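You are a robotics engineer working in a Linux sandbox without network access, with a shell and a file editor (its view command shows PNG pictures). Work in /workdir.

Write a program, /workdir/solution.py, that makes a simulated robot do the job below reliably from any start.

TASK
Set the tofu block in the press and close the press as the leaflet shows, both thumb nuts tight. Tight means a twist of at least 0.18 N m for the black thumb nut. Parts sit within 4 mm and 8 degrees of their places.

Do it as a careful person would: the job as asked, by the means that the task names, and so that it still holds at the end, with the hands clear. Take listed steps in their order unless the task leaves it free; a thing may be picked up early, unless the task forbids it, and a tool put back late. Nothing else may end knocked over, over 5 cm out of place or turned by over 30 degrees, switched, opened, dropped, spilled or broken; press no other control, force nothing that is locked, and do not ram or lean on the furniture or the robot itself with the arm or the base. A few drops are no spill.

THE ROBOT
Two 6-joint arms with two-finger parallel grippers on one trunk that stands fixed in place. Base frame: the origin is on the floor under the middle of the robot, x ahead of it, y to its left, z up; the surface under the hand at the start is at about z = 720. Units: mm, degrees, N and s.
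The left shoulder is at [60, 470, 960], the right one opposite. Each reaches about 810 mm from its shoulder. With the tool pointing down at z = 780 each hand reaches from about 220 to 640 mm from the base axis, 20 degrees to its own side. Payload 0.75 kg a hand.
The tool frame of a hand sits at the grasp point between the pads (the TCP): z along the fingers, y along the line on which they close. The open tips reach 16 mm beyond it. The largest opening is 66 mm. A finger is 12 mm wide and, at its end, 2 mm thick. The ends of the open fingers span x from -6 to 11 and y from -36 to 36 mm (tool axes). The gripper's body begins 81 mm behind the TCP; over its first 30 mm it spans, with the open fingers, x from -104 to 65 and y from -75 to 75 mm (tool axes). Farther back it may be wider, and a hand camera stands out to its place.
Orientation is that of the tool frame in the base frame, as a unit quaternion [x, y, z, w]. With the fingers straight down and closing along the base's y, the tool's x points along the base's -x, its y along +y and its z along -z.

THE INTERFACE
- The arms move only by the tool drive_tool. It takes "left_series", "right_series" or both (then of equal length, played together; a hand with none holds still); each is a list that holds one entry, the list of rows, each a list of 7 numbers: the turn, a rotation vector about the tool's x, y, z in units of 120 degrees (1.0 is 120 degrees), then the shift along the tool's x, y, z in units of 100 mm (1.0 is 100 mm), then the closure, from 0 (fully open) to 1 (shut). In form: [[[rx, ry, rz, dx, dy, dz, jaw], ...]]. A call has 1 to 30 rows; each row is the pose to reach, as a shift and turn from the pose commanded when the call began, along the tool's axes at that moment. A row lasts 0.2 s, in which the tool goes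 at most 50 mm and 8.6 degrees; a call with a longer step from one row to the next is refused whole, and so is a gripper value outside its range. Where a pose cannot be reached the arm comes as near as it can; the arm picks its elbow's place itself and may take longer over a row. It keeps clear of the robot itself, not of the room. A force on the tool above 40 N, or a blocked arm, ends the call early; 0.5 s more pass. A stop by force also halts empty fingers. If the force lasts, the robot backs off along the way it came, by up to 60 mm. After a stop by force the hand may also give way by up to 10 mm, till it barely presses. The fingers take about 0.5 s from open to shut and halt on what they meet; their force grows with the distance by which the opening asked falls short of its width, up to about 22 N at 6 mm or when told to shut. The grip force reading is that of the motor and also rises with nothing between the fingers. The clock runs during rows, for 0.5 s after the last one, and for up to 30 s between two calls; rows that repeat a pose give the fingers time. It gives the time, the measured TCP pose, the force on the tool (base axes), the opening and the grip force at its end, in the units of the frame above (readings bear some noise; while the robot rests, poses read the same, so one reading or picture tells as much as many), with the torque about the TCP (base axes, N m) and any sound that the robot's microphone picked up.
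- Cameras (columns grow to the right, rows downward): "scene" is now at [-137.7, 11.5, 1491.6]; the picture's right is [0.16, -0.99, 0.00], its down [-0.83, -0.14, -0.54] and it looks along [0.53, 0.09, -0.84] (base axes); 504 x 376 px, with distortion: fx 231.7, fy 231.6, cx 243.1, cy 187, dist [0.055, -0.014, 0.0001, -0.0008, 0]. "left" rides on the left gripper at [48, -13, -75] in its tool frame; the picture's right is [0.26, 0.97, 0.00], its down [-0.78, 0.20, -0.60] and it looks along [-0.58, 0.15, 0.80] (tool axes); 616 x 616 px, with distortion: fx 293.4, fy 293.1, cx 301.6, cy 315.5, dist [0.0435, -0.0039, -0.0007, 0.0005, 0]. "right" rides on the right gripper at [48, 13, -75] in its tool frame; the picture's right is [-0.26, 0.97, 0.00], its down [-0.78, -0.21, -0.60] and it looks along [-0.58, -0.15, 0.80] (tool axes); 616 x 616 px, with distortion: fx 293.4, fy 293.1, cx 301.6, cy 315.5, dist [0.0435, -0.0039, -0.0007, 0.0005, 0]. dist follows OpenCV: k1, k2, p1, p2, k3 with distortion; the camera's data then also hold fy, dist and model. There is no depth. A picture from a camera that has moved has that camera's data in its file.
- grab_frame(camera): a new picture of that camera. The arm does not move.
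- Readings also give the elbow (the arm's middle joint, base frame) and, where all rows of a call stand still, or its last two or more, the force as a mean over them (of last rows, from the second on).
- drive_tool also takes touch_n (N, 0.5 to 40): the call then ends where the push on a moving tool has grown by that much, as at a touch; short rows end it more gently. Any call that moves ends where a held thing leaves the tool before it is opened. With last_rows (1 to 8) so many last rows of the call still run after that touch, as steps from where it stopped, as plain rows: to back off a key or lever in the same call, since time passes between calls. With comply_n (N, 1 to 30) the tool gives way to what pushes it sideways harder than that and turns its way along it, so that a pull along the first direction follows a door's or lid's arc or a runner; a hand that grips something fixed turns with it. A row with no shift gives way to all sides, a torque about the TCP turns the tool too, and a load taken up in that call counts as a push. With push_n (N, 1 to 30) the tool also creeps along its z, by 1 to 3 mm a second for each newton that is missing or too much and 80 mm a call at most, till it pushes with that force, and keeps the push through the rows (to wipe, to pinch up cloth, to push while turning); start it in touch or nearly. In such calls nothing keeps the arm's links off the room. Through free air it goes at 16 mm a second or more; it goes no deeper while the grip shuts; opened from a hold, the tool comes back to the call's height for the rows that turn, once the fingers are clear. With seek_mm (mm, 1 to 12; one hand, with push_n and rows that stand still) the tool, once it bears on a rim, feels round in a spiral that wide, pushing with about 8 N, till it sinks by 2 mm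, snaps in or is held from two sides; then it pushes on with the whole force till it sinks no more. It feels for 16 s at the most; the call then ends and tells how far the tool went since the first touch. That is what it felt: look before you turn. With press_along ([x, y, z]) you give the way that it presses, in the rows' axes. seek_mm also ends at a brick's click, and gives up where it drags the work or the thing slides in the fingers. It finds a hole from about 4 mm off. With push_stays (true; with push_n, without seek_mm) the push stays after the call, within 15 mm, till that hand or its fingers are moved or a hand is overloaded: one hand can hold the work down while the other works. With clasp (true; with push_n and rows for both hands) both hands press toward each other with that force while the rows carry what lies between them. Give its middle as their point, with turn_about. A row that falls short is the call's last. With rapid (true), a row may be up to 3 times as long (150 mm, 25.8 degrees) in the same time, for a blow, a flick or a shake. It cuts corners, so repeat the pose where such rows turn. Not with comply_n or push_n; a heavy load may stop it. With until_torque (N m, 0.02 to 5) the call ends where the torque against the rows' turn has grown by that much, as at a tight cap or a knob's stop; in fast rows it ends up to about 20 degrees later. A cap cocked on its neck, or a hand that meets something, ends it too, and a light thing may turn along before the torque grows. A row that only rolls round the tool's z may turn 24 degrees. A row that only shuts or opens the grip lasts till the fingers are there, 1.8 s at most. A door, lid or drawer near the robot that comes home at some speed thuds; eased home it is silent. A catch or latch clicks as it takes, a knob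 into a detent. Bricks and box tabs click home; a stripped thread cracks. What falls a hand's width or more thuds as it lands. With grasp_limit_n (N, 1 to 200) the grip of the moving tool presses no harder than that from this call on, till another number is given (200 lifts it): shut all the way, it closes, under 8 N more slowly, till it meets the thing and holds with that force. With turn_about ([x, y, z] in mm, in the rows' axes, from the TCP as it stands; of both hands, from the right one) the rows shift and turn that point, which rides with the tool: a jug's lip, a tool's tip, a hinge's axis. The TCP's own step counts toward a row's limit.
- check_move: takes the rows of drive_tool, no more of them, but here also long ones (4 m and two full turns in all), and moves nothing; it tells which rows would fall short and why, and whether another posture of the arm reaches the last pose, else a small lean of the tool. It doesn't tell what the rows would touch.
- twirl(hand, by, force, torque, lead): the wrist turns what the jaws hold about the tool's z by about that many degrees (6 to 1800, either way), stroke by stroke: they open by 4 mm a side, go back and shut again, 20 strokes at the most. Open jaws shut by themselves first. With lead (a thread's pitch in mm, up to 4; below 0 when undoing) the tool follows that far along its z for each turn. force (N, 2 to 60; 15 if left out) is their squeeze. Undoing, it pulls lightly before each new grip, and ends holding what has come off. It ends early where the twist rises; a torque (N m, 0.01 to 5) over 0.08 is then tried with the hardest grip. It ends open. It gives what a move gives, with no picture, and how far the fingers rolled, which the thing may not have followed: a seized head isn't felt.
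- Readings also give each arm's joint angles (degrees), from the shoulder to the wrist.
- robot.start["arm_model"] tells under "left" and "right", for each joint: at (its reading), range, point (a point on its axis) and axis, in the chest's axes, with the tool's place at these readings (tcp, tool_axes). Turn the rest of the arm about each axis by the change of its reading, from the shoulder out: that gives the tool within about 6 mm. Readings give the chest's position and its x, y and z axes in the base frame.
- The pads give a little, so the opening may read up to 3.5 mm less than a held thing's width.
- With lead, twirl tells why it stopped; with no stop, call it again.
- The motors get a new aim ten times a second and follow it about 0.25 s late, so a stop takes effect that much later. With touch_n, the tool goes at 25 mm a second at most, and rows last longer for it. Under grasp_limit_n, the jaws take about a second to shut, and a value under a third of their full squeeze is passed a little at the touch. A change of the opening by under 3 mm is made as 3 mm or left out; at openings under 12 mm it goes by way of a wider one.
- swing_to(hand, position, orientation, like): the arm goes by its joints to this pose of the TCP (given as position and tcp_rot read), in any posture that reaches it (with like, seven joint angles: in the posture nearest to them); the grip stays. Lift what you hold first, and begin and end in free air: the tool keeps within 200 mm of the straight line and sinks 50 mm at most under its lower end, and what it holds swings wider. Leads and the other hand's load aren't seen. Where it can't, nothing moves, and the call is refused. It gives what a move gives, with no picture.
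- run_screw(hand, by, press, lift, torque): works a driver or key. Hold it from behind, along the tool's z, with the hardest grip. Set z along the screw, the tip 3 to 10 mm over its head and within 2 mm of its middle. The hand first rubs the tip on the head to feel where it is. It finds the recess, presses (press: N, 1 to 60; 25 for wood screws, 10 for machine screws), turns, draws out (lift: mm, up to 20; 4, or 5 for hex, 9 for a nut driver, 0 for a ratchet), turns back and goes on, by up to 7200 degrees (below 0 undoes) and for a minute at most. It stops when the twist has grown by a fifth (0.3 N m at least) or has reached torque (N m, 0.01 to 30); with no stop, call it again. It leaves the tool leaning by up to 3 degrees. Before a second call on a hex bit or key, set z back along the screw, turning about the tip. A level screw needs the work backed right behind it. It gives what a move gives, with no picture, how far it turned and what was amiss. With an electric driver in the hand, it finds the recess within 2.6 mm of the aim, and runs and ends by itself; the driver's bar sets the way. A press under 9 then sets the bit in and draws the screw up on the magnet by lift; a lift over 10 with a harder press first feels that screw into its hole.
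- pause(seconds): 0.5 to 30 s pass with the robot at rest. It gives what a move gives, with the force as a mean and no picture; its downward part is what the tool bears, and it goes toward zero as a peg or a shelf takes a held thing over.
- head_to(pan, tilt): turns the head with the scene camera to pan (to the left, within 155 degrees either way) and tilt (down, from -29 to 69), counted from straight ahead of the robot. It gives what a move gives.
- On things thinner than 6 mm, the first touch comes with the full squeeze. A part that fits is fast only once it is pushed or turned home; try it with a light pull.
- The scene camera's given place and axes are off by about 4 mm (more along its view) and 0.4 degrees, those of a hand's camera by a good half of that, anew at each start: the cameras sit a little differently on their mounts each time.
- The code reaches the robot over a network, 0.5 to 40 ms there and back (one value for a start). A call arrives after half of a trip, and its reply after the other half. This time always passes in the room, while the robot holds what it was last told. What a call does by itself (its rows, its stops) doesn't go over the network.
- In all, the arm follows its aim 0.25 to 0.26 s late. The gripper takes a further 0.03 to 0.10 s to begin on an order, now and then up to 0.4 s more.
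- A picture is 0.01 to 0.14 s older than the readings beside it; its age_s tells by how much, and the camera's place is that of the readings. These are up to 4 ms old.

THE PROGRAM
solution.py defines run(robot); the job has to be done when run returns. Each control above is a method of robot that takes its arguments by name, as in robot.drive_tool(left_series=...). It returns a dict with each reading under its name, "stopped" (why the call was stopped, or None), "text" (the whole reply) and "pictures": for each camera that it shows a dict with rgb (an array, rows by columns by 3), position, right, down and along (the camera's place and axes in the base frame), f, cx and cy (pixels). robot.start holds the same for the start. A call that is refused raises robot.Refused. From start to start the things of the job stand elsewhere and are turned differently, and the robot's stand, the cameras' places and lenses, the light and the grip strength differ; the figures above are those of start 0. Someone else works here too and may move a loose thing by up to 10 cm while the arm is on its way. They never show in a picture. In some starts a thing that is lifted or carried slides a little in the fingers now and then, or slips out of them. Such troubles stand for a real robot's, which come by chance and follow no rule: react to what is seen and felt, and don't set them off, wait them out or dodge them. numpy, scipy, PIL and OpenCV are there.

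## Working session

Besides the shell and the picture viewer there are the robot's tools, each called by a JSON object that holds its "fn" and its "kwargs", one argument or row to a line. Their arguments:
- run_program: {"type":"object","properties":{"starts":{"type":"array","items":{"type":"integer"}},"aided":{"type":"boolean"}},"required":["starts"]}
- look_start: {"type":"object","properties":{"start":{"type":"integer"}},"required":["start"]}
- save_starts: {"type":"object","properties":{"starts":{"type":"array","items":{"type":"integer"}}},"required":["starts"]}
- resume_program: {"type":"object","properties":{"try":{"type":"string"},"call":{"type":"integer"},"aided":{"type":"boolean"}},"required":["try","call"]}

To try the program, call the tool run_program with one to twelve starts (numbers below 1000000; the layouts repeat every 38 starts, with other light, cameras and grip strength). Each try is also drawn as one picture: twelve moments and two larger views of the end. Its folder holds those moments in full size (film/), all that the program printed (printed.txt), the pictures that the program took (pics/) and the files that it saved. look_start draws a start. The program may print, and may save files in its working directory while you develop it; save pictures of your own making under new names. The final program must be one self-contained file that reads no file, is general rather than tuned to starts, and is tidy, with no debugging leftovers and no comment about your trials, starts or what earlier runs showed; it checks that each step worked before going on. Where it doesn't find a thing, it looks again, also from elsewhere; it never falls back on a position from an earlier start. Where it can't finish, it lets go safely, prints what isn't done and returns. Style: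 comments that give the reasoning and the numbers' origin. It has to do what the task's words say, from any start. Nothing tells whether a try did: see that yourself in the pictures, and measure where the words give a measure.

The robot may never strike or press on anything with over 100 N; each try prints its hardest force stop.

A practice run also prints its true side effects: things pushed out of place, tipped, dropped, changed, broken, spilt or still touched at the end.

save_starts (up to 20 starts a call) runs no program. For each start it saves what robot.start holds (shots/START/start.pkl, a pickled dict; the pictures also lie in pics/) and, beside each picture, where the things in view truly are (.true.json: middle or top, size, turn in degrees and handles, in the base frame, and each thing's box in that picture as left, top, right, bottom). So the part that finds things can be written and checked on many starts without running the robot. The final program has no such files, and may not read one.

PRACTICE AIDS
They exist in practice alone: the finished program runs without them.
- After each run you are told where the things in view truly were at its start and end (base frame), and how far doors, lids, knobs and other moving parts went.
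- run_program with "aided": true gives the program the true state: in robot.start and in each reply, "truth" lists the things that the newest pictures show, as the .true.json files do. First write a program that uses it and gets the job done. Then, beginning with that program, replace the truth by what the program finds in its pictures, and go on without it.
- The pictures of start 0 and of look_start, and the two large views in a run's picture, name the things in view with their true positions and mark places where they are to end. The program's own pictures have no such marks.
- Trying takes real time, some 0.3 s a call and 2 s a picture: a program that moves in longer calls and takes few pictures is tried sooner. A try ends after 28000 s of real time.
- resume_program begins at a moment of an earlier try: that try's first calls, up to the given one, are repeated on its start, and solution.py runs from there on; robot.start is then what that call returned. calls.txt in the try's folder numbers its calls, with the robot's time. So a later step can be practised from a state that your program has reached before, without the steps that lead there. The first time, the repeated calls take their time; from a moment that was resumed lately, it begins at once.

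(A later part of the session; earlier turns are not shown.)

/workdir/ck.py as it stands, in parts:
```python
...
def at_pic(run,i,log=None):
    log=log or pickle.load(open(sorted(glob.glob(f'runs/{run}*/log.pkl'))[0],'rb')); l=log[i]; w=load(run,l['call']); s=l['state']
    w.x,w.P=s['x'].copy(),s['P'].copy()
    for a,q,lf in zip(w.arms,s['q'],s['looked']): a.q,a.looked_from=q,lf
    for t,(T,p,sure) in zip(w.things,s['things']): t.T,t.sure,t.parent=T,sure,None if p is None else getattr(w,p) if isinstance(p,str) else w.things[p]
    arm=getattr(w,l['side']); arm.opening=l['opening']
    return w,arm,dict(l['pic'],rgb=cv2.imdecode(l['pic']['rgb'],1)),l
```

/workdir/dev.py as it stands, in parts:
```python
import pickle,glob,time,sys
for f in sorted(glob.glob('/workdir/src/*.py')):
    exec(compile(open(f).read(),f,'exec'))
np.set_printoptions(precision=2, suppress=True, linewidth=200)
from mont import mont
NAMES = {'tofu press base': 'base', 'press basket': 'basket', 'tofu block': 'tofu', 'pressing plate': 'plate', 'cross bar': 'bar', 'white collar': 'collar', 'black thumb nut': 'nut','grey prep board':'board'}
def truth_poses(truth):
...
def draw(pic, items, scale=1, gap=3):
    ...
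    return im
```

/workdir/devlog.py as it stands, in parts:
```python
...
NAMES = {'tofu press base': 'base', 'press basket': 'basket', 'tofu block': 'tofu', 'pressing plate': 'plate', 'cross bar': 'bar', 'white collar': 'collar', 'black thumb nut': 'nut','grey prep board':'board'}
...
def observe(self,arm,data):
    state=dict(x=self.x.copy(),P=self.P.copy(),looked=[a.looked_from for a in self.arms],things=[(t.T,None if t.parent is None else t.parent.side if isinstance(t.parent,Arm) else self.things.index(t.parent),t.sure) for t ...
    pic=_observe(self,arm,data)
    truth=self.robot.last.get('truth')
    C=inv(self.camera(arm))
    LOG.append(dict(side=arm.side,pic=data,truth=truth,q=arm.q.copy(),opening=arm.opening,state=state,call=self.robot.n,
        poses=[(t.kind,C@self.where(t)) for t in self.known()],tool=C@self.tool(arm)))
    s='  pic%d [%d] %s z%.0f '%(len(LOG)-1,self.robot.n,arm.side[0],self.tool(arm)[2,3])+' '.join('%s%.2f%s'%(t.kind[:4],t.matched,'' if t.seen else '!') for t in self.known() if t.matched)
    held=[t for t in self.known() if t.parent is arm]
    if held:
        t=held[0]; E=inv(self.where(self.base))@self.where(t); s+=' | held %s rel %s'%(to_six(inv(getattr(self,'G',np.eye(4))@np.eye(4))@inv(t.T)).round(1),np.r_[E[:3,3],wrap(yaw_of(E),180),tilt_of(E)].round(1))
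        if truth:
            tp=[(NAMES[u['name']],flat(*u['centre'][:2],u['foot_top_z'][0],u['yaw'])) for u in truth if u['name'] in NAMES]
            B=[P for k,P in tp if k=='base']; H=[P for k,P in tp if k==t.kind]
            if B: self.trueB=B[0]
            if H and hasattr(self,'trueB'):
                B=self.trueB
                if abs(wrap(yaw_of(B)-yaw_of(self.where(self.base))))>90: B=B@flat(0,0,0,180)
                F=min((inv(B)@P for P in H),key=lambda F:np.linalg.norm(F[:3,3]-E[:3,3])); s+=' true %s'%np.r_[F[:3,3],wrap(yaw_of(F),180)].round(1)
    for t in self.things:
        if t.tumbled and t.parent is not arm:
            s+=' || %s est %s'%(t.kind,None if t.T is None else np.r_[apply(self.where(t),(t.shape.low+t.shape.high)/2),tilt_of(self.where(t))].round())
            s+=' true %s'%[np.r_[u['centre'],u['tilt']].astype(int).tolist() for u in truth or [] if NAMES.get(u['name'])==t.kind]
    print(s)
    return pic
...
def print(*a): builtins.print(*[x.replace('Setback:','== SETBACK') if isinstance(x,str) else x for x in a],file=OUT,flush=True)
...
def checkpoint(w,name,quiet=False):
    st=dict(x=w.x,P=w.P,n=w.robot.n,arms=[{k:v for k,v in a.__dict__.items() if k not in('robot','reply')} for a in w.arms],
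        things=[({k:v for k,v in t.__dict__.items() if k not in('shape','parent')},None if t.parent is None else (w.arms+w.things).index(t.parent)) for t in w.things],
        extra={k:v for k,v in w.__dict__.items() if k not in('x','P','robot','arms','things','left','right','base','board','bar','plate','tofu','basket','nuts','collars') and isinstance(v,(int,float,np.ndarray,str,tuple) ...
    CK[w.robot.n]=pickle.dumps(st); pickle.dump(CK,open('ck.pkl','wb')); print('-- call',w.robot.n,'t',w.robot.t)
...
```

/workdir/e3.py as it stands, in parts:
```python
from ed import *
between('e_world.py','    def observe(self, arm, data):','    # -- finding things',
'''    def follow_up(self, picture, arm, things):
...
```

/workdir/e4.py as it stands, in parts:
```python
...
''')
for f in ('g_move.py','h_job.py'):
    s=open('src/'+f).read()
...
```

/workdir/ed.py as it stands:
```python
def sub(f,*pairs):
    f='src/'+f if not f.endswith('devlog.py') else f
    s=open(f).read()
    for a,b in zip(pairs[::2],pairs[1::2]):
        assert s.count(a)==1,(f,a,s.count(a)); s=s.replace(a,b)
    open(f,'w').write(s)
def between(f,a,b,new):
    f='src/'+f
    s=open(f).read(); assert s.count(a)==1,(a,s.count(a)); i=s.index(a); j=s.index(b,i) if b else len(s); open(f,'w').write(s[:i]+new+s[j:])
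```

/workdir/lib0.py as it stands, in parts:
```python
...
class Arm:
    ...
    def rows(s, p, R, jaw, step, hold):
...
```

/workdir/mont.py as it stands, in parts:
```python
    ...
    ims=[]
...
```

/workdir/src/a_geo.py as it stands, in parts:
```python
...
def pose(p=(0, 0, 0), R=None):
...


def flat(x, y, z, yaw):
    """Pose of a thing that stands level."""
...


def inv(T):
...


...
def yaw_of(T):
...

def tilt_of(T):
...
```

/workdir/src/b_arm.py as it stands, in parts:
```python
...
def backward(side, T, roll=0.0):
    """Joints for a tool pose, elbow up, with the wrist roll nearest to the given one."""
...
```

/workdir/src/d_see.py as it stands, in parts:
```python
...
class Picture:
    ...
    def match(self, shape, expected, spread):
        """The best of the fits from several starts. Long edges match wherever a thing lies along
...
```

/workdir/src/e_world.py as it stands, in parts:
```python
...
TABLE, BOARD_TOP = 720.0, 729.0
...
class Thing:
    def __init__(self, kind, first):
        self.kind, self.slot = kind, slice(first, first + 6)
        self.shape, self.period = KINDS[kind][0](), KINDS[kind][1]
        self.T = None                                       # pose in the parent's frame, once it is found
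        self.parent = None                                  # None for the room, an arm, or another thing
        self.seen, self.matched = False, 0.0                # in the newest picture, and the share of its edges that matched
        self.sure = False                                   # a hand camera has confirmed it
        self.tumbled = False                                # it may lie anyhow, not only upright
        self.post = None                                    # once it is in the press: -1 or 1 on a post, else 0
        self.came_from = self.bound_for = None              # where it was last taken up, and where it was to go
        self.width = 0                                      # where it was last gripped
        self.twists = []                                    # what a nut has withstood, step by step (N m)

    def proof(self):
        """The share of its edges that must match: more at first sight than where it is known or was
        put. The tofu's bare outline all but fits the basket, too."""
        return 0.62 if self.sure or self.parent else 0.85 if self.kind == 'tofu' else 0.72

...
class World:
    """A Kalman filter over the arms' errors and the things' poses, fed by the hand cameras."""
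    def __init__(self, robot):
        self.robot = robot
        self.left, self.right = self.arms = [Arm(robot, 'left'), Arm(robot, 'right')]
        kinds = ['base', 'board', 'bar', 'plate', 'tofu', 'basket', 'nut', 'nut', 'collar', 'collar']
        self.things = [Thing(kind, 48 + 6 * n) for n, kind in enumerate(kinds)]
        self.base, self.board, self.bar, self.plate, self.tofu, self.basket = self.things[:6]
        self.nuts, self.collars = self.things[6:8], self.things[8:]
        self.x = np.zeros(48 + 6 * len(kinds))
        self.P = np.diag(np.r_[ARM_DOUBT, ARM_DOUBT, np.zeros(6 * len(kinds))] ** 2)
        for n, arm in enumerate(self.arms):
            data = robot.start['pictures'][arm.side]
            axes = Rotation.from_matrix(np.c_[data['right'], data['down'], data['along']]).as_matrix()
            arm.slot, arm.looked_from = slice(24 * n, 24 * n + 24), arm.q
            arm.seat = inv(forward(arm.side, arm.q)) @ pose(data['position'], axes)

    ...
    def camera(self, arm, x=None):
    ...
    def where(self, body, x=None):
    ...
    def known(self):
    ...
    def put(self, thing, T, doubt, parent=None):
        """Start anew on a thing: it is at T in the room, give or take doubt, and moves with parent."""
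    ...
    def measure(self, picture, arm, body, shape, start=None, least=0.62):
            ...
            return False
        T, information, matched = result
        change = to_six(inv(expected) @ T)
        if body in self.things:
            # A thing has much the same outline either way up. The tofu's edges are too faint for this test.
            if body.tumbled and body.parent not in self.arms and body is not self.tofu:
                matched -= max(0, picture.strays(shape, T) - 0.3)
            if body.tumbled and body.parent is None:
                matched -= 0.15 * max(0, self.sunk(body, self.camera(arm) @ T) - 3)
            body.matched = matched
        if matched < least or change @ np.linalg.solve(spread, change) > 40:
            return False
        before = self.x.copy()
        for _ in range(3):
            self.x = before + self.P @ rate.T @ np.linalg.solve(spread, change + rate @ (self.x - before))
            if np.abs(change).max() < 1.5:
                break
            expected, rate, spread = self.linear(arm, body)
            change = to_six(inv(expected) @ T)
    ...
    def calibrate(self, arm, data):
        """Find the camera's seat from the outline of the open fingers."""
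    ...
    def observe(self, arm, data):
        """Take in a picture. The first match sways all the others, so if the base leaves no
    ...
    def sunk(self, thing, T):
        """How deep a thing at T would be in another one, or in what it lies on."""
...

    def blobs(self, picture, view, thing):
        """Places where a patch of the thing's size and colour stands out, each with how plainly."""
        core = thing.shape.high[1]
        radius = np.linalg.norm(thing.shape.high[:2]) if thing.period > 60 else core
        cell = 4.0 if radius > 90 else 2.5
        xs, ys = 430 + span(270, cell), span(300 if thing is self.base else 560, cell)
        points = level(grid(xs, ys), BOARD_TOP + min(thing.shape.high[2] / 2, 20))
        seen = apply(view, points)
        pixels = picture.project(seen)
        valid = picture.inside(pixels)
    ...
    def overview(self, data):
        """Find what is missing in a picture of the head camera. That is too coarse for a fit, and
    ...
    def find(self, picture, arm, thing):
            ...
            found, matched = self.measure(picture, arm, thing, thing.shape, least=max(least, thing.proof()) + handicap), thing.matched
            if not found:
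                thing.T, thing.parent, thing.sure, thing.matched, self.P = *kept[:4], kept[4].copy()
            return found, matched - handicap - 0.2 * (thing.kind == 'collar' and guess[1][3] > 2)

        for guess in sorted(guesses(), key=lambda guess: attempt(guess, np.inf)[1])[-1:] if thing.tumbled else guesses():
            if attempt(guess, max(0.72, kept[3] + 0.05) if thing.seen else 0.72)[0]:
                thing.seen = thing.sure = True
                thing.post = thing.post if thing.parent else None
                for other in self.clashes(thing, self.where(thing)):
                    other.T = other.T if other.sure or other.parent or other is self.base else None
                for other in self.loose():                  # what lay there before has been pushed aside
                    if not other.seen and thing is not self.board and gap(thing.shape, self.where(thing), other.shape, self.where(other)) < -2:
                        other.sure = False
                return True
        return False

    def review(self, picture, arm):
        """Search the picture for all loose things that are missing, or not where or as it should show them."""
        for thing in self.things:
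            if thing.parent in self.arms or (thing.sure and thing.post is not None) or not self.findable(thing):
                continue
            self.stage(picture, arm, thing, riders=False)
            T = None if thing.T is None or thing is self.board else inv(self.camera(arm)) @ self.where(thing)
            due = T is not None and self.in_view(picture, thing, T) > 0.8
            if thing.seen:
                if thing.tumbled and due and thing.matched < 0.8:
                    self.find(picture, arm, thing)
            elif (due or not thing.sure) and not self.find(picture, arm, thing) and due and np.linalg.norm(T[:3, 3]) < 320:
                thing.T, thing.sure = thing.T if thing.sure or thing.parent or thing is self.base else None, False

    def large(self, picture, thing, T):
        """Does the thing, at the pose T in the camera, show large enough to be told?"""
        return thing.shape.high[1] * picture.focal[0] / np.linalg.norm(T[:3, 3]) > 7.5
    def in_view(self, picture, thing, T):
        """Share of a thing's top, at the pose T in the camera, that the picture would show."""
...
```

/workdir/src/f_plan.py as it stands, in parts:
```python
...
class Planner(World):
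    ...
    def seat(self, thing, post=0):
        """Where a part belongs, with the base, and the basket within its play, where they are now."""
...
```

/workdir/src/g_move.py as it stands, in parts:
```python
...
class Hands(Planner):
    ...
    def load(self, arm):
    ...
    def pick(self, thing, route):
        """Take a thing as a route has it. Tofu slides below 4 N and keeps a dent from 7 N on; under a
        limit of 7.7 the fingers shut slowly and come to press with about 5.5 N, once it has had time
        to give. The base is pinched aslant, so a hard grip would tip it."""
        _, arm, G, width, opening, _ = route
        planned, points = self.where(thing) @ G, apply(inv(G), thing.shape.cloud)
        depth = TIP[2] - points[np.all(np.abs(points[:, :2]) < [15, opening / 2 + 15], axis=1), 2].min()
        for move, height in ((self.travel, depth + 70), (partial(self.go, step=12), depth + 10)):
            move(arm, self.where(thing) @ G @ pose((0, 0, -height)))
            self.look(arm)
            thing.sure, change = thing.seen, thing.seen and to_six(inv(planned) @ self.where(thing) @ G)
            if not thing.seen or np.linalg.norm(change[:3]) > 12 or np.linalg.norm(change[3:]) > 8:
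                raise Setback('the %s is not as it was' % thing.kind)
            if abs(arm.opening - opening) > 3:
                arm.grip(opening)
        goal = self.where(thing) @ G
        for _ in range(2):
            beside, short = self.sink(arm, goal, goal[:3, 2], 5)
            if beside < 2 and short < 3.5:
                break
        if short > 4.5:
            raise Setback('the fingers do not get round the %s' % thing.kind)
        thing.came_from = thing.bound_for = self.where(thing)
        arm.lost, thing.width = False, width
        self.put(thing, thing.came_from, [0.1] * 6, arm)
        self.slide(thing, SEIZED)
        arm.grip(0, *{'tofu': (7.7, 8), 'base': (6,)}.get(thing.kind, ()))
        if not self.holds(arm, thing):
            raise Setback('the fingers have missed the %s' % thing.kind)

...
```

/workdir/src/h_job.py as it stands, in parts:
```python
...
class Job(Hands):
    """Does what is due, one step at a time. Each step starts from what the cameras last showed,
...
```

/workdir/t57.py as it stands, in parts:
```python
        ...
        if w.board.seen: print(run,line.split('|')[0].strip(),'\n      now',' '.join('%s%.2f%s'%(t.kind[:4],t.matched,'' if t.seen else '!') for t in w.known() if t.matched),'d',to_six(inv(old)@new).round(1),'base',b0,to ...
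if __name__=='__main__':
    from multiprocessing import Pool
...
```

View /workdir/v/a.png

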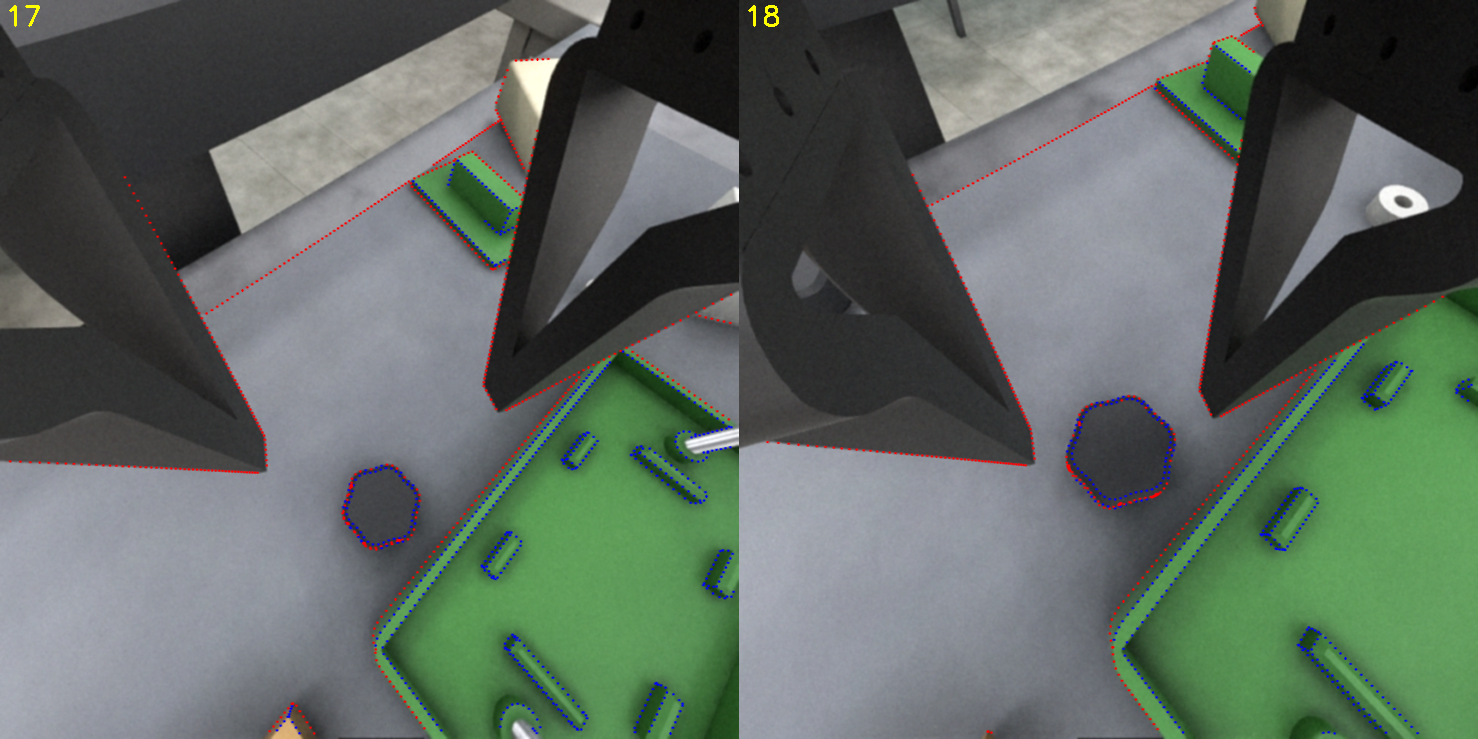

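```bash
cd /workdir; export OMP_NUM_THREADS=1 OPENBLAS_NUM_THREADS=1; cat > t61.py <<'EOF'
"""replay of runs/040_start104 from its saved pictures"""
from dev import *
import json
D='runs/040_start104/pics/'
class F: start=pickle.load(open('shots/104/start.pkl','rb'))
def data(n):
    f=glob.glob(D+'%03d_*.png'%n)[0]; d=json.load(open(f[:-4]+'.json')); d['rgb']=cv2.imread(f)[:,:,::-1].copy(); return f.split('_')[-1][:-4],d
def goto(w,n,opening=65.9):
    side,d=data(n); arm=getattr(w,side)
    C=pose(d['position'],Rotation.from_matrix(np.c_[d['right'],d['down'],d['along']]).as_matrix())
    arm.q=backward(side,C@inv(arm.seat)); arm.opening=opening
    return arm,d
def line(w,n):
    print(n,' '.join('%s%.2f%s'%(t.kind[:4],t.matched,'' if t.seen else '!') for t in w.known() if t.matched),'| nuts',[None if t.T is None else (np.r_[w.where(t)[:3,3],tilt_of(w.where(t)),yaw_of(w.where(t))].round().tolist(),t.sure) for t in w.nuts],flush=True)
def build():
    w=Job(F); w.overview(data(4)[1])
    for ns in ((7,8,11,14,16,19),(23,24,27,30,32,35)):
        print(w.calibrate(*goto(w,ns[0])))
        for n in ns[1:]:
            arm,d=goto(w,n); w.review(w.observe(arm,d),arm); line(w,n)
    w.put(w.base,flat(436,37,BOARD_TOP,-88)@np.eye(4),[5,5,.1,.03,.03,3])
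    for t,p in ((w.basket,0),(w.tofu,0),(w.plate,0),(w.bar,0),(w.collars[0],1),(w.collars[1],-1)):
        w.put(t,w.seat(t,p),[1]*6,w.base); t.post=p; t.sure=True
    a,b=sorted(w.nuts,key=lambda t:w.where(t)[1,3])
    w.put(a,flat(408,-104,BOARD_TOP,0),[8,8,.3,.2,.2,20]); a.sure=False; a.tumbled=True
    for n,o in ((346,65.9),(350,65.9),(353,51)):
        arm,d=goto(w,n,o); w.review(w.observe(arm,d),arm); line(w,n)
    w.put(b,w.where(w.base)@flat(76,0,104,0),[.3,.3,1,.3,.3,20],w.base); b.post=1
    arm,d=goto(w,374,51); w.review(w.observe(arm,d),arm); line(w,374)
    return w,a
if __name__=='__main__':
    w,a=build()
    pickle.dump((w.x,w.P,[(t.T,None if t.parent is None else w.things.index(t.parent),t.sure,t.post,t.tumbled) for t in w.things]),open('s104.pkl','wb'))
    for n in (378,389,399,408,417):
        arm,d=goto(w,n); pic=w.observe(arm,d); line(w,n); t0=time.time(); w.review(pic,arm); print('   review %.0f s'%(time.time()-t0)); line(w,n)
EOF
python3 t61.py
```

```text
True
8 base0.86 boar0.83 bar0.91 plat0.96 tofu0.99 bask0.95 nut0.96 nut0.95 coll0.86 coll0.83 | nuts [([336.0, -255.0, 729.0, 0.0, 9.0], True), ([294.0, -173.0, 729.0, 0.0, 18.0], True)]
11 base0.84 boar0.82 bar0.81 plat0.95 bask0.99 nut0.92 nut0.89 coll0.90 | nuts [([336.0, -253.0, 729.0, 0.0, 9.0], True), ([293.0, -171.0, 729.0, 0.0, 19.0], True)]
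14 base0.88 boar0.89 plat0.99 tofu0.96 bask0.95 coll0.96 | nuts [([335.0, -253.0, 729.0, 0.0, 9.0], True), ([293.0, -172.0, 729.0, 0.0, 19.0], True)]
16 base0.99 boar0.81 tofu1.00 bask0.95 | nuts [([335.0, -253.0, 729.0, 0.0, 9.0], True), ([293.0, -171.0, 729.0, 0.0, 19.0], True)]
19 boar0.84 plat0.92 tofu1.00 bask1.00 | nuts [([335.0, -253.0, 729.0, 0.0, 9.0], True), ([292.0, -171.0, 729.0, 0.0, 19.0], True)]
True
24 base0.79 boar0.64 bar0.80 plat0.99 tofu0.96 bask0.95 nut0.92 coll0.79 | nuts [([335.0, -253.0, 729.0, 0.0, 10.0], True), ([293.0, -171.0, 729.0, 0.0, 19.0], True)]
27 base0.86 boar0.50! bar0.93 plat0.98 tofu0.98 bask0.86 nut0.74 coll0.96 coll0.82 | nuts [([335.0, -252.0, 729.0, 0.0, 10.0], True), ([292.0, -171.0, 729.0, 0.0, 18.0], True)]
30 base0.88 boar0.66 bar0.97 plat0.83 nut0.90 nut0.67 coll0.85 coll0.85 | nuts [([335.0, -252.0, 729.0, 0.0, 9.0], True), ([293.0, -170.0, 729.0, 0.0, 18.0], True)]
32 base0.99 boar0.94 bar0.91 coll0.94 | nuts [([335.0, -252.0, 729.0, 0.0, 10.0], True), ([293.0, -170.0, 729.0, 0.0, 18.0], True)]
35 base1.00 boar0.86 bar1.00 nut0.81 nut0.74 coll0.77 coll0.85 | nuts [([335.0, -252.0, 729.0, 0.0, 9.0], True), ([293.0, -170.0, 729.0, 0.0, 18.0], True)]
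346 base0.96 boar0.79 bar0.67 bask0.90 nut0.78 coll0.96 | nuts [([407.0, -107.0, 729.0, 0.0, -26.0], True), ([293.0, -170.0, 729.0, 0.0, 18.0], True)]
350 base0.78 boar0.74 bar0.90 nut0.89 nut0.82 coll0.98 | nuts [([407.0, -108.0, 729.0, 0.0, -26.0], True), ([293.0, -171.0, 729.0, 0.0, 18.0], True)]
353 base0.76 boar0.70 bar0.92 nut0.94 nut0.85 | nuts [([407.0, -108.0, 729.0, 0.0, -26.0], True), ([293.0, -171.0, 729.0, 0.0, 18.0], True)]
374 base0.98 boar0.72 bar0.75 bask0.64 nut0.79 nut0.88 coll0.35! | nuts [([407.0, -107.0, 728.0, 0.0, -25.0], True), ([441.0, -41.0, 833.0, 0.0, -110.0], True)]
378 base0.99 boar0.60! bask1.00 nut0.73 | nuts [([407.0, -107.0, 728.0, 0.0, -25.0], True), ([441.0, -41.0, 833.0, 0.0, -110.0], True)]
   review 13 s
378 base0.99 boar0.60! bask1.00 nut0.91 | nuts [([408.0, -109.0, 757.0, 166.0, -147.0], True), ([441.0, -41.0, 833.0, 0.0, -110.0], True)]
389 base0.97 boar0.27! bar0.93 plat0.44! bask1.00 nut0.51! nut0.79 coll0.72 | nuts [([408.0, -109.0, 757.0, 166.0, -147.0], True), ([441.0, -41.0, 833.0, 0.0, -110.0], True)]
   review 16 s
389 base0.97 boar0.27! bar0.93 plat0.44! bask1.00 nut0.86 nut0.79 coll0.72 | nuts [([407.0, -107.0, 729.0, 0.0, 35.0], True), ([441.0, -41.0, 833.0, 0.0, -110.0], True)]
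399 base0.99 boar0.77 bask1.00 nut0.72 | nuts [([407.0, -107.0, 729.0, 0.0, 35.0], True), ([441.0, -41.0, 833.0, 0.0, -110.0], True)]
   review 18 s
399 base0.99 boar0.77 bask1.00 nut0.89 | nuts [([409.0, -108.0, 757.0, 167.0, -145.0], True), ([441.0, -41.0, 833.0, 0.0, -110.0], True)]
408 base0.78 boar0.53! bar0.63 plat0.71 bask0.78 nut0.41! nut0.71 | nuts [([409.0, -108.0, 757.0, 167.0, -145.0], True), ([440.0, -41.0, 833.0, 0.0, -110.0], True)]
   review 16 s
408 base0.78 boar0.53! bar0.63 plat0.71 bask0.78 nut0.98 nut0.71 | nuts [([406.0, -106.0, 729.0, 0.0, 35.0], True), ([440.0, -41.0, 833.0, 0.0, -110.0], True)]
417 base0.99 boar0.76 bask1.00 nut0.74 | nuts [([407.0, -106.0, 728.0, 0.0, 35.0], True), ([440.0, -41.0, 833.0, 0.0, -110.0], True)]
   review 18 s
417 base0.99 boar0.76 bask1.00 nut0.85 | nuts [([407.0, -108.0, 758.0, 174.0, -146.0], True), ([440.0, -41.0, 833.0, 0.0, -110.0], True)]
```

```bash
cd /workdir; python3 - <<'EOF'
import glob,re,collections
first=collections.defaultdict(list); second=collections.defaultdict(list); sb=collections.Counter()
for f in sorted(glob.glob('runs/03[5678]*/out.txt')+glob.glob('runs/041*/out.txt')):
    L=open(f).read().split('\n')
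    for i,l in enumerate(L):
        if l.startswith('== SETBACK'): sb[re.sub(r'row \d|left|right','',l)[11:70]]+=1
        m=re.match(r'== (place|install|start_nut|drag|tip) (\w+)',l)
        if m:
            k=m.group(2)[:4]
            for j,d in ((1,first),(2,second)):
                if L[i+j].startswith('  pic'):
                    v=[float(x) for x in re.findall(k+r'(-?\d\.\d\d)',L[i+j].split('|')[0])]
                    d[k].append((max(v,default=0),f[5:-8],L[i+j].split()[0]))
                else: break
for k in first:
    print(k,len(first[k]),'first',[v[0] for v in sorted(first[k])[:10]],'\n      second',[v[0] for v in sorted(second[k])[:12]], sorted(second[k])[:3])
for k,v in sb.most_common(): print(v,k)
EOF
head -c 1500 t4[5-9].py t5[0-3].py | grep -A3 '==>' | cut -c1-160; ls runs | sed 's/_start.*//' | uniq -c | tail -22 | tr '\n' ' '; grep -l "||" runs/0[23]*/out.txt | wc -l
```

```text
bask 34 first [0.01, 0.04, 0.91, 0.92, 0.92, 0.93, 0.93, 0.95, 0.95, 0.95] 
      second [0.01, 0.05, 0.25, 0.82, 0.83, 0.85, 0.94, 0.94, 0.96, 0.97, 0.97, 0.97] [(0.01, '035_start13', 'pic9'), (0.05, '037_start40', 'pic22'), (0.25, '037_start54', 'pic33')]
tofu 30 first [0.82, 0.91, 0.93, 0.97, 0.98, 0.98, 0.98, 0.98, 0.99, 0.99] 
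      second [0, 0.1, 0.95, 0.97, 0.98, 0.99, 0.99, 0.99, 0.99, 0.99, 0.99, 0.99] [(0, '038_start67', 'pic35'), (0.1, '035_start33', 'pic21'), (0.95, '037_start54', 'pic48')]
plat 31 first [-0.45, -0.42, 0.95, 0.96, 0.96, 0.97, 0.97, 0.97, 0.97, 0.97] 
      second [0.94, 0.95, 0.95, 0.96, 0.96, 0.96, 0.96, 0.96, 0.97, 0.97, 0.97, 0.97] [(0.94, '038_start66', 'pic54'), (0.95, '038_start67', 'pic49'), (0.95, '038_start70', 'pic44')]
bar 27 first [0.91, 0.94, 0.95, 0.97, 0.98, 0.98, 0.98, 0.99, 0.99, 0.99] 
      second [0.94, 0.95, 0.96, 0.97, 0.97, 0.98, 0.98, 0.98, 0.98, 0.99, 0.99, 0.99] [(0.94, '035_start15', 'pic35'), (0.95, '037_start61', 'pic79'), (0.96, '035_start13', 'pic37')]
coll 71 first [0.77, 0.82, 0.83, 0.83, 0.85, 0.86, 0.86, 0.87, 0.88, 0.88] 
      second [0.77, 0.84, 0.87, 0.88, 0.89, 0.89, 0.9, 0.9, 0.91, 0.91, 0.91, 0.91] [(0.77, '037_start54', 'pic80'), (0.84, '037_start62', 'pic81'), (0.87, '037_start47', 'pic72')]
nut 55 first [0.61, 0.74, 0.78, 0.79, 0.79, 0.8, 0.8, 0.8, 0.81, 0.81] 
      second [0.57, 0.61, 0.77, 0.79, 0.81, 0.81, 0.81, 0.82, 0.82, 0.82, 0.83, 0.83] [(0.57, '041_start101', 'pic18'), (0.61, '035_start20', 'pic133'), (0.77, '041_start104', 'pic132')]
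base 2 first [0.9, 0.98] 
      second [0.99, 0.99] [(0.99, '041_start101', 'pic29'), (0.99, '041_start104', 'pic28')]
15 the nut is nowhere to be seen
7 the  arm was stopped in  ( hand): the held thing  the tool;
6 the basket is not as it was
6 the nut is not as it was
5 dropped 1
5 dropped 2
5 the collar is nowhere to be seen
5 the base cannot be brought within reach
4 dropped 3
4 dropped 4
3 dropped 5
2 dropped 6
2 the tofu is not as it was
2 the plate is not as it was
1 the base is not where it was
1 the basket is not where it was
1 the collar does not go home
1 a nut does not get tight
1 the nut is not where it was
1 the nut is not as it was.
1 the nut is not where it was.
==> t45.py <==
import pickle,numpy as np
o=pickle.load(open('o0.pkl','rb'))+pickle.load(open('o1.pkl','rb'))
for kind in ('bar','plate','tofu','basket','nut','collar'):
--
==> t46.py <==
from ck import *
for run,i in (('032_start19',97),('032_start20',81),('032_start22',88)):
    w,arm,data,l=at_pic(run,i); ts=[t for t in w.collars if not t.post]
--
==> t47.py <==
from ck import *
w=load('032_start22',9999); t=w.collars[0]; B=w.where(w.base); obs=w.obstacles(t); rng=np.random.default_rng(0)
for xy in ((71,33),(83,41),(66,41),(68,25),(83,20)):
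--
==> t48.py <==
from ck import *
w=load('032_start22',9999); B=w.where(w.base)
for t,pts in ((w.collars[0],((83,41),(66,41),(68,25),(83,-20),(-70,-33),(-83,41))),):
--
==> t49.py <==
from dev import *
import re
rows=[]
--
==> t50.py <==
import re,glob,collections,numpy as np
S=collections.defaultdict(list)
for f in sorted(glob.glob('runs/0[23]*/out.txt')):
--
==> t51.py <==
from ck import *
run='035_start20'; log=pickle.load(open(f'runs/{run}/log.pkl','rb')); ims=[]
for i in (132,133,135,137,139):
--
==> t52.py <==
__name__='x'; exec(open('t13.py').read())
class Dry(Dry):
    def pick(s,t,r):
--
==> t53.py <==
from ck import *
w=load('037_start62',215); state(w)
c=w.collars[0] if w.collars[0].post is None else w.collars[1]
      1 020       1 021       1 022       1 023       1 024       1 025       4 026       1 027       8 028       1 029       1 030       8 031       6 032       6 033       6 034       6 035       1 036       8 037      11 038       3 039       2 040       2 041 24
```

```bash
cd /workdir; export OMP_NUM_THREADS=1 OPENBLAS_NUM_THREADS=1; python3 - <<'EOF'
from ed import *
sub('e_world.py',
"""        self.post = None                                    # once it is in the press: -1 or 1 on a post, else 0
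""",
"""        self.views = []                                     # the pictures that have shown it so since it tumbled
        self.post = None                                    # once it is in the press: -1 or 1 on a post, else 0
""",
'''        put. The tofu's bare outline all but fits the basket, too."""
''',
'''        put. The tofu's bare outline all but fits the basket, too; half of a nut's may be lost in shadow."""
        if self.kind == 'nut' and self.sure and not self.parent:
            return 0.52
''',
"""                matched -= 0.15 * max(0, self.sunk(body, self.camera(arm) @ T) - 3)
""",
"""                matched -= 0.15 * max(0, self.sunk(body, self.camera(arm) @ T) - 3)
                matched -= 0 if body.sure else 0.5 * self.dissent(body, self.camera(arm) @ T)
""",
'''    def blobs(self, picture, view, thing):
''',
'''    def dissent(self, thing, T):
        """How much worse a thing would have matched earlier pictures, had it lain at T. A single
        view misleads: from straight above, a nut with its shadow looks like one that is upside down."""
        worst = 0
        for picture, blocks, view, matched in thing.views:
            picture.blocks = blocks
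            fit = picture.fit(thing.shape, view @ T, 2 * np.eye(6), view @ T)
            worst = max(worst, matched - fit[2] if fit else 0)
        return worst

    def blobs(self, picture, view, thing):
''',
"""                thing.post = thing.post if thing.parent else None
""",
"""                thing.post, thing.views = thing.post if thing.parent else None, []
""",
"""            due = T is not None and self.in_view(picture, thing, T) > 0.8
""",
"""            due = T is not None and self.in_view(picture, thing, T) > 0.8
            thing.views = thing.views[-3:] if thing.sure else []
""",
"""                thing.T, thing.sure = thing.T if thing.sure or thing.parent or thing is self.base else None, False
""",
"""                thing.T, thing.sure = thing.T if thing.sure or thing.parent or thing is self.base else None, False
            if thing.tumbled and thing.seen:
                thing.views.append((picture, picture.blocks, inv(self.camera(arm)), thing.matched))
""")
sub('g_move.py', "        arm.lost, thing.width = False, width\n", "        arm.lost, thing.width, thing.views = False, width, []\n")
EOF
sed -i "s/if k not in('shape','parent')}/if k not in('shape','parent','views')}/" devlog.py
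python3 t61.py | tail -20; cat t44.py | head -60
```

```text
35 base1.00 boar0.86 bar1.00 nut0.81 nut0.74 coll0.77 coll0.85 | nuts [([335.0, -252.0, 729.0, 0.0, 9.0], True), ([293.0, -170.0, 729.0, 0.0, 18.0], True)]
346 base0.96 boar0.79 bar0.67 bask0.90 nut0.78 coll0.96 | nuts [([407.0, -107.0, 729.0, 0.0, -26.0], True), ([293.0, -170.0, 729.0, 0.0, 18.0], True)]
350 base0.78 boar0.74 bar0.90 nut0.89 nut0.82 coll0.98 | nuts [([407.0, -108.0, 729.0, 0.0, -26.0], True), ([293.0, -171.0, 729.0, 0.0, 18.0], True)]
353 base0.76 boar0.70 bar0.92 nut0.94 nut0.85 | nuts [([407.0, -108.0, 729.0, 0.0, -26.0], True), ([293.0, -171.0, 729.0, 0.0, 18.0], True)]
374 base0.98 boar0.72 bar0.75 bask0.64 nut0.79 nut0.88 coll0.35! | nuts [([407.0, -107.0, 728.0, 0.0, -25.0], True), ([441.0, -41.0, 833.0, 0.0, -110.0], True)]
378 base0.99 boar0.60! bask1.00 nut0.73 | nuts [([407.0, -107.0, 728.0, 0.0, -25.0], True), ([441.0, -41.0, 833.0, 0.0, -110.0], True)]
   review 16 s
378 base0.99 boar0.60! bask1.00 nut0.73 | nuts [([407.0, -107.0, 728.0, 0.0, -25.0], True), ([441.0, -41.0, 833.0, 0.0, -110.0], True)]
389 base0.98 boar0.26! bar0.93 plat0.45! bask1.00 nut0.86 nut0.77 coll0.72 | nuts [([408.0, -107.0, 728.0, 0.0, -25.0], True), ([441.0, -41.0, 833.0, 0.0, -110.0], True)]
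   review 0 s
389 base0.98 boar0.26! bar0.93 plat0.45! bask1.00 nut0.86 nut0.77 coll0.72 | nuts [([408.0, -107.0, 728.0, 0.0, -25.0], True), ([441.0, -41.0, 833.0, 0.0, -110.0], True)]
399 base0.99 boar0.76 bask1.00 nut0.73 | nuts [([408.0, -106.0, 728.0, 0.0, -25.0], True), ([441.0, -41.0, 833.0, 0.0, -110.0], True)]
   review 21 s
399 base0.99 boar0.76 bask1.00 nut0.73 | nuts [([408.0, -106.0, 728.0, 0.0, -25.0], True), ([441.0, -41.0, 833.0, 0.0, -110.0], True)]
408 base0.80 boar0.55! bar0.65 plat0.47! bask0.77 nut0.96 nut0.75 | nuts [([407.0, -107.0, 728.0, 0.0, -25.0], True), ([441.0, -41.0, 833.0, 0.0, -110.0], True)]
   review 0 s
408 base0.80 boar0.55! bar0.65 plat0.47! bask0.77 nut0.96 nut0.75 | nuts [([407.0, -107.0, 728.0, 0.0, -25.0], True), ([441.0, -41.0, 833.0, 0.0, -110.0], True)]
417 base0.99 boar0.76 bask1.00 nut0.74 | nuts [([407.0, -106.0, 728.0, 0.0, -25.0], True), ([440.0, -41.0, 833.0, 0.0, -110.0], True)]
   review 20 s
417 base0.99 boar0.76 bask1.00 nut0.74 | nuts [([407.0, -106.0, 728.0, 0.0, -25.0], True), ([440.0, -41.0, 833.0, 0.0, -110.0], True)]
"""blob scores of loose things in survey pictures"""
from ck import *
runs=[r.split('/')[1] for r in sorted(glob.glob('runs/028*')+glob.glob('runs/031*')+glob.glob('runs/032*'))]
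out=[]
for run in runs[int(sys.argv[1])::2]:
    log=pickle.load(open(f'runs/{run}/log.pkl','rb'))
    w10=at_pic(run,10,log)[0]; ref=[(t.T is not None and t.sure) and inv(w10.where(w10.board))@w10.where(t) for t in w10.things]
    for i in range(1,10):
        w,arm,data,l=at_pic(run,i,log)
        if w.board.T is None: continue
        for t in w.things: t.tumbled=False
        pic=Picture(data); pic.fingers=fingers_shape(66); view=inv(np.eye(4)); 
        view=[P for k,P in l['poses'] if k=='board'][0]@inv(w.where(w.board))
        for k,t in enumerate(w.things):
            if k<2 or ref[k] is False: continue
            T=w.where(w.board)@ref[k]; w.stage(pic,arm,t,False); pic.blocks=[(pic.fingers,l['tool'])]+[(o.shape,view@w.where(o)) for o in w.known() if o.sure and o not in (t,w.board)]
            if w.in_view(pic,t,view@T)<0.8: continue
            B=w.blobs(pic,view,t); hit=[(n,s) for n,(s,p) in enumerate(B) if np.linalg.norm((p-T[:3,3])[:2])<0.5*np.linalg.norm(t.shape.high[:2])+4]
            out.append((run,i,t.kind,*(hit[0] if hit else (9,0)),float(w.within(w.board,T[:3,3])),max([s for s,p in B if all(np.linalg.norm((p-(w.where(w.board)@r)[:3,3])[:2])>1.2*np.linalg.norm(o.shape.high[:2])+10 for r,o in zip(ref[2:],w.things[2:]) if r is not False)],default=0)))
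pickle.dump(out,open(f'o{sys.argv[1]}.pkl','wb'))
```

```bash
cd /workdir; export OMP_NUM_THREADS=1 OPENBLAS_NUM_THREADS=1; cat > t62.py <<'EOF'
"""replay stretches with a tumbled loose thing, with and without the earlier views' say"""
from ck import *
_d=World.dissent
segs=[]
for f in sorted(glob.glob('runs/03[1-8]*/out.txt')):
    txt=open(f).read()
    if '||' not in txt: continue
    run=f.split('/')[1]; log=pickle.load(open(f'runs/{run}/log.pkl','rb')); cur=[]
    for i,l in enumerate(log):
        s=l['state']; held=any(isinstance(p,str) for T,p,su in s['things']); tu=s.get('tumbled') or []
        ok=not held and any(t and k>=6 for k,t in enumerate(tu))
        if ok and (not cur or tu==log[cur[0]]['state']['tumbled']): cur.append(i)
        else:
            if len(cur)>=2: segs.append((run,cur[:6]))
            cur=[i] if ok else []
print(len(segs),flush=True)
for run,idx in segs[int(sys.argv[1])::2]:
    log=pickle.load(open(f'runs/{run}/log.pkl','rb')); rows={}
    for mode in ('new','old'):
        used=[]
        World.dissent=(lambda s,t,T:(used.append(_d(s,t,T)),used[-1])[1]) if mode=='new' else (lambda s,t,T:0)
        w,arm,data,l=at_pic(run,idx[0],log)
        for t,tu in zip(w.things,l['state']['tumbled']): t.tumbled=tu
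        ts=[t for t in w.things[6:] if t.tumbled]; row=[]
        for i in idx:
            l=log[i]; arm=getattr(w,l['side']); arm.q,arm.opening=l['q'],l['opening']
            w.review(w.observe(arm,dict(l['pic'],rgb=cv2.imdecode(l['pic']['rgb'],1))),arm)
            row.append(' '.join('-' if t.T is None or not t.sure else '%d(%.2f)'%(tilt_of(w.where(t)),t.matched) for t in ts))
        rows[mode]=row
        if not any(used): break
    true=[(u['centre'],u['tilt']) for i in idx[-1:] for u in log[i]['truth'] or [] if NAMES.get(u['name'])==ts[0].kind]
    print(run,idx[0],ts[0].kind,'true',true,*['\n    %s %s'%(k,v) for k,v in rows.items()],flush=True)
EOF
(timeout 1500 python3 t62.py 0 > n1.txt 2>&1 &) ; (timeout 1500 python3 t62.py 1 > n2.txt 2>&1 &); sleep 560; cat n1.txt n2.txt
```

```text
30
035_start13 47 collar true [([334.0, -124.0, 734.0], 0), ([348.0, -95.0, 734.0], 180)] 
    new ['0(0.96)', '0(1.00)', '0(0.98)']
035_start13 55 collar true [([395.0, -131.0, 734.0], 0), ([393.0, -28.0, 734.0], 180)] 
    new ['0(0.89) 0(0.78)', '0(0.97) 0(0.00)', '0(0.99) 0(0.00)']
035_start13 67 collar true [([428.0, -119.0, 740.0], 90), ([437.0, 45.0, 822.0], 180)] 
    new ['89(0.87)', '90(0.90)', '90(0.00)']
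035_start13 79 collar true [([419.0, 335.0, 734.0], 180), ([437.0, 45.0, 822.0], 180)] 
    new ['0(0.89)', '0(0.96)', '0(0.98)']
035_start19 53 collar true [([383.0, -177.0, 734.0], 0), ([276.0, -21.0, 734.0], 0)] 
    new ['0(0.89)', '0(0.93)', '0(0.96)']
035_start19 69 collar true [([415.0, -19.0, 822.0], 0), ([314.0, -3.0, 734.0], 180)] 
    new ['0(0.80)', '0(0.92)', '0(0.96)']
035_start19 85 nut true [([518.0, -107.0, 740.0], 0), ([272.0, 30.0, 740.0], 0)] 
    new ['0(0.80)', '0(0.82)', '0(0.85)']
035_start20 60 collar true [([293.0, 48.0, 734.0], 0), ([399.0, -80.0, 734.0], 180)] 
    new ['0(0.99)', '0(0.77)', '0(0.89)'] 
    old ['0(0.99)', '0(0.77)', '0(0.89)']
035_start20 90 collar true [([300.0, -2.0, 740.0], 90), ([408.0, -21.0, 822.0], 180)] 
    new ['88(0.64)', '88(0.86)']
035_start20 98 nut true [([496.0, -234.0, 740.0], 0), ([311.0, -98.0, 740.0], 0)] 
    new ['0(0.00) 0(0.80)', '0(0.00) 0(0.87)', '0(0.00) 0(0.90)']
035_start20 110 nut true [([496.0, -234.0, 740.0], 0), ([311.0, -98.0, 740.0], 0)] 
    new ['0(0.89)', '0(0.83)', '0(0.85)']
035_start20 127 nut true [([490.0, -260.0, 745.0], 90), ([287.0, -50.0, 740.0], 0)] 
    new ['91(0.00)', '91(0.00)', '91(0.00)']
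035_start33 53 collar true [([391.0, -240.0, 734.0], 0), ([301.0, -202.0, 734.0], 0)] 
    new ['0(0.86) 0(0.96)', '0(0.92) 0(0.78)', '0(0.96) 0(0.76)'] 
    old ['0(0.86) 0(0.96)', '0(0.92) 0(0.78)', '0(0.96) 0(0.76)']
035_start33 65 collar true [([447.0, -45.0, 822.0], 0), ([301.0, -202.0, 734.0], 0)] 
    new ['0(0.00)', '0(0.91)', '0(0.91)']
037_start40 118 nut true [([300.0, -38.0, 740.0], 0), ([438.0, -39.0, 845.0], 0)] 
    new ['0(0.85)', '0(0.82)', '0(0.92)']
30
035_start13 51 collar true [([395.0, -131.0, 734.0], 0), ([348.0, -95.0, 734.0], 180)] 
    new ['0(1.00) 0(1.00)', '0(1.00) 0(1.00)', '0(1.00) 0(1.00)']
035_start13 59 collar true [([428.0, -119.0, 740.0], 90), ([393.0, -28.0, 734.0], 180)] 
    new ['0(1.00) 0(1.00)', '0(1.00) 0(1.00)', '0(1.00) 0(1.00)']
035_start13 74 collar true [([428.0, -119.0, 740.0], 90), ([437.0, 45.0, 822.0], 180)] 
    new ['90(0.78)', '90(0.98)', '90(0.76)'] 
    old ['90(0.78)', '90(0.98)', '90(0.76)']
035_start15 45 collar true [([265.0, 176.0, 734.0], 0)] 
    new ['-', '-', '-', '-', '-', '-']
035_start19 57 collar true [([384.0, -155.0, 734.0], 0), ([276.0, -21.0, 734.0], 0)] 
    new ['0(0.96)', '0(0.93)', '0(0.98)']
035_start19 73 collar true [([415.0, -19.0, 822.0], 0), ([301.0, 74.0, 734.0], 0)] 
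    new ['0(0.83)', '0(0.92)', '0(0.96)']
035_start20 56 collar true [([293.0, 48.0, 734.0], 0), ([394.0, -81.0, 734.0], 180)] 
    new ['0(0.95)', '0(0.88)', '0(1.00)']
035_start20 72 collar true [([300.0, -2.0, 740.0], 90), ([408.0, -21.0, 822.0], 180)] 
    new ['-', '-', '-', '-', '-', '-']
035_start20 92 nut true [([496.0, -234.0, 740.0], 0), ([311.0, -98.0, 740.0], 0)] 
    new ['- 88(0.78)', '0(0.89) 88(0.00)', '0(0.86) 89(0.93)', '0(0.66) 89(0.79)'] 
    old ['- 88(0.78)', '0(0.89) 88(0.00)', '0(0.86) 89(0.93)', '0(0.66) 89(0.79)']
035_start20 102 nut true [([496.0, -234.0, 740.0], 0), ([311.0, -98.0, 740.0], 0)] 
    new ['0(0.90) 0(0.82)', '0(0.00) 0(0.89)', '0(0.00) 0(0.98)']
035_start20 114 nut true [([490.0, -260.0, 745.0], 90), ([311.0, -98.0, 740.0], 0)] 
    new ['-', '91(0.82)', '91(0.60)', '90(0.57)', '90(0.58)', '-'] 
    old ['-', '91(0.82)', '91(0.60)', '90(0.57)', '90(0.58)', '-']
035_start33 49 collar true [([391.0, -240.0, 734.0], 0), ([259.0, -246.0, 734.0], 0)] 
    new ['0(0.82)', '0(0.77)', '0(0.90)'] 
    old ['0(0.82)', '0(0.77)', '0(0.90)']
035_start33 57 collar true [([411.0, -217.0, 734.0], 0), ([301.0, -202.0, 734.0], 0)] 
    new ['0(0.98) 0(0.00)', '0(0.86) 0(0.89)', '0(0.96) 0(0.65)']
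035_start33 69 collar true [([447.0, -45.0, 822.0], 0), ([341.0, -108.0, 734.0], 0)] 
    new ['0(0.87)', '0(0.88)', '0(1.00)']
037_start62 104 collar true [([330.0, -219.0, 734.0], 0), ([439.0, -35.0, 822.0], 0)] 
    new ['0(0.84)', '0(0.92)', '0(0.98)']
```

```bash
cd /workdir; python3 - <<'EOF'
import glob,cv2,numpy as np
ims=[]
for run in ('039_start101','040_start103'):
    C=[l.split() for l in open(f'runs/{run}/calls.txt')]
    pics=[f for f in sorted(glob.glob(f'runs/{run}/pics/*.png')) if not f.split('/')[-1].startswith('000')]
    G=[k for k,c in enumerate(C) if c[-1]=='grab_frame']
    print(run,len(pics),len(G))
    sw=[k for k,c in enumerate(C) if c[-1]=='swing_to' and k>3]
    print([(k+1,C[k][1]) for k in sw])
    seen=set()
    for k in sw:
        j=max(n for n,g in enumerate(G) if g<k)
        if j in seen: continue
        seen.add(j)
        for jj in (j-1,j,j+1,j+2):
            im=cv2.resize(cv2.rotate(cv2.imread(pics[jj]),cv2.ROTATE_180),(380,380),interpolation=cv2.INTER_AREA)
            cv2.putText(im,'%s %s t%s%s'%(run[-3:],pics[jj].split('/')[-1][:5],C[G[jj]][1],'*'*(jj==j)),(5,25),0,0.7,(0,255,255),2); ims.append(im)
cv2.imwrite('v/a.png',np.vstack([np.hstack(ims[k:k+4]) for k in range(0,len(ims),4)]))
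EOF
```

```text
039_start101 129 129
[(55, '118.3'), (59, '122.9'), (64, '142.0'), (67, '145.5')]
040_start103 153 153
[(269, '466.6'), (273, '471.1'), (279, '514.1'), (282, '517.2')]
```

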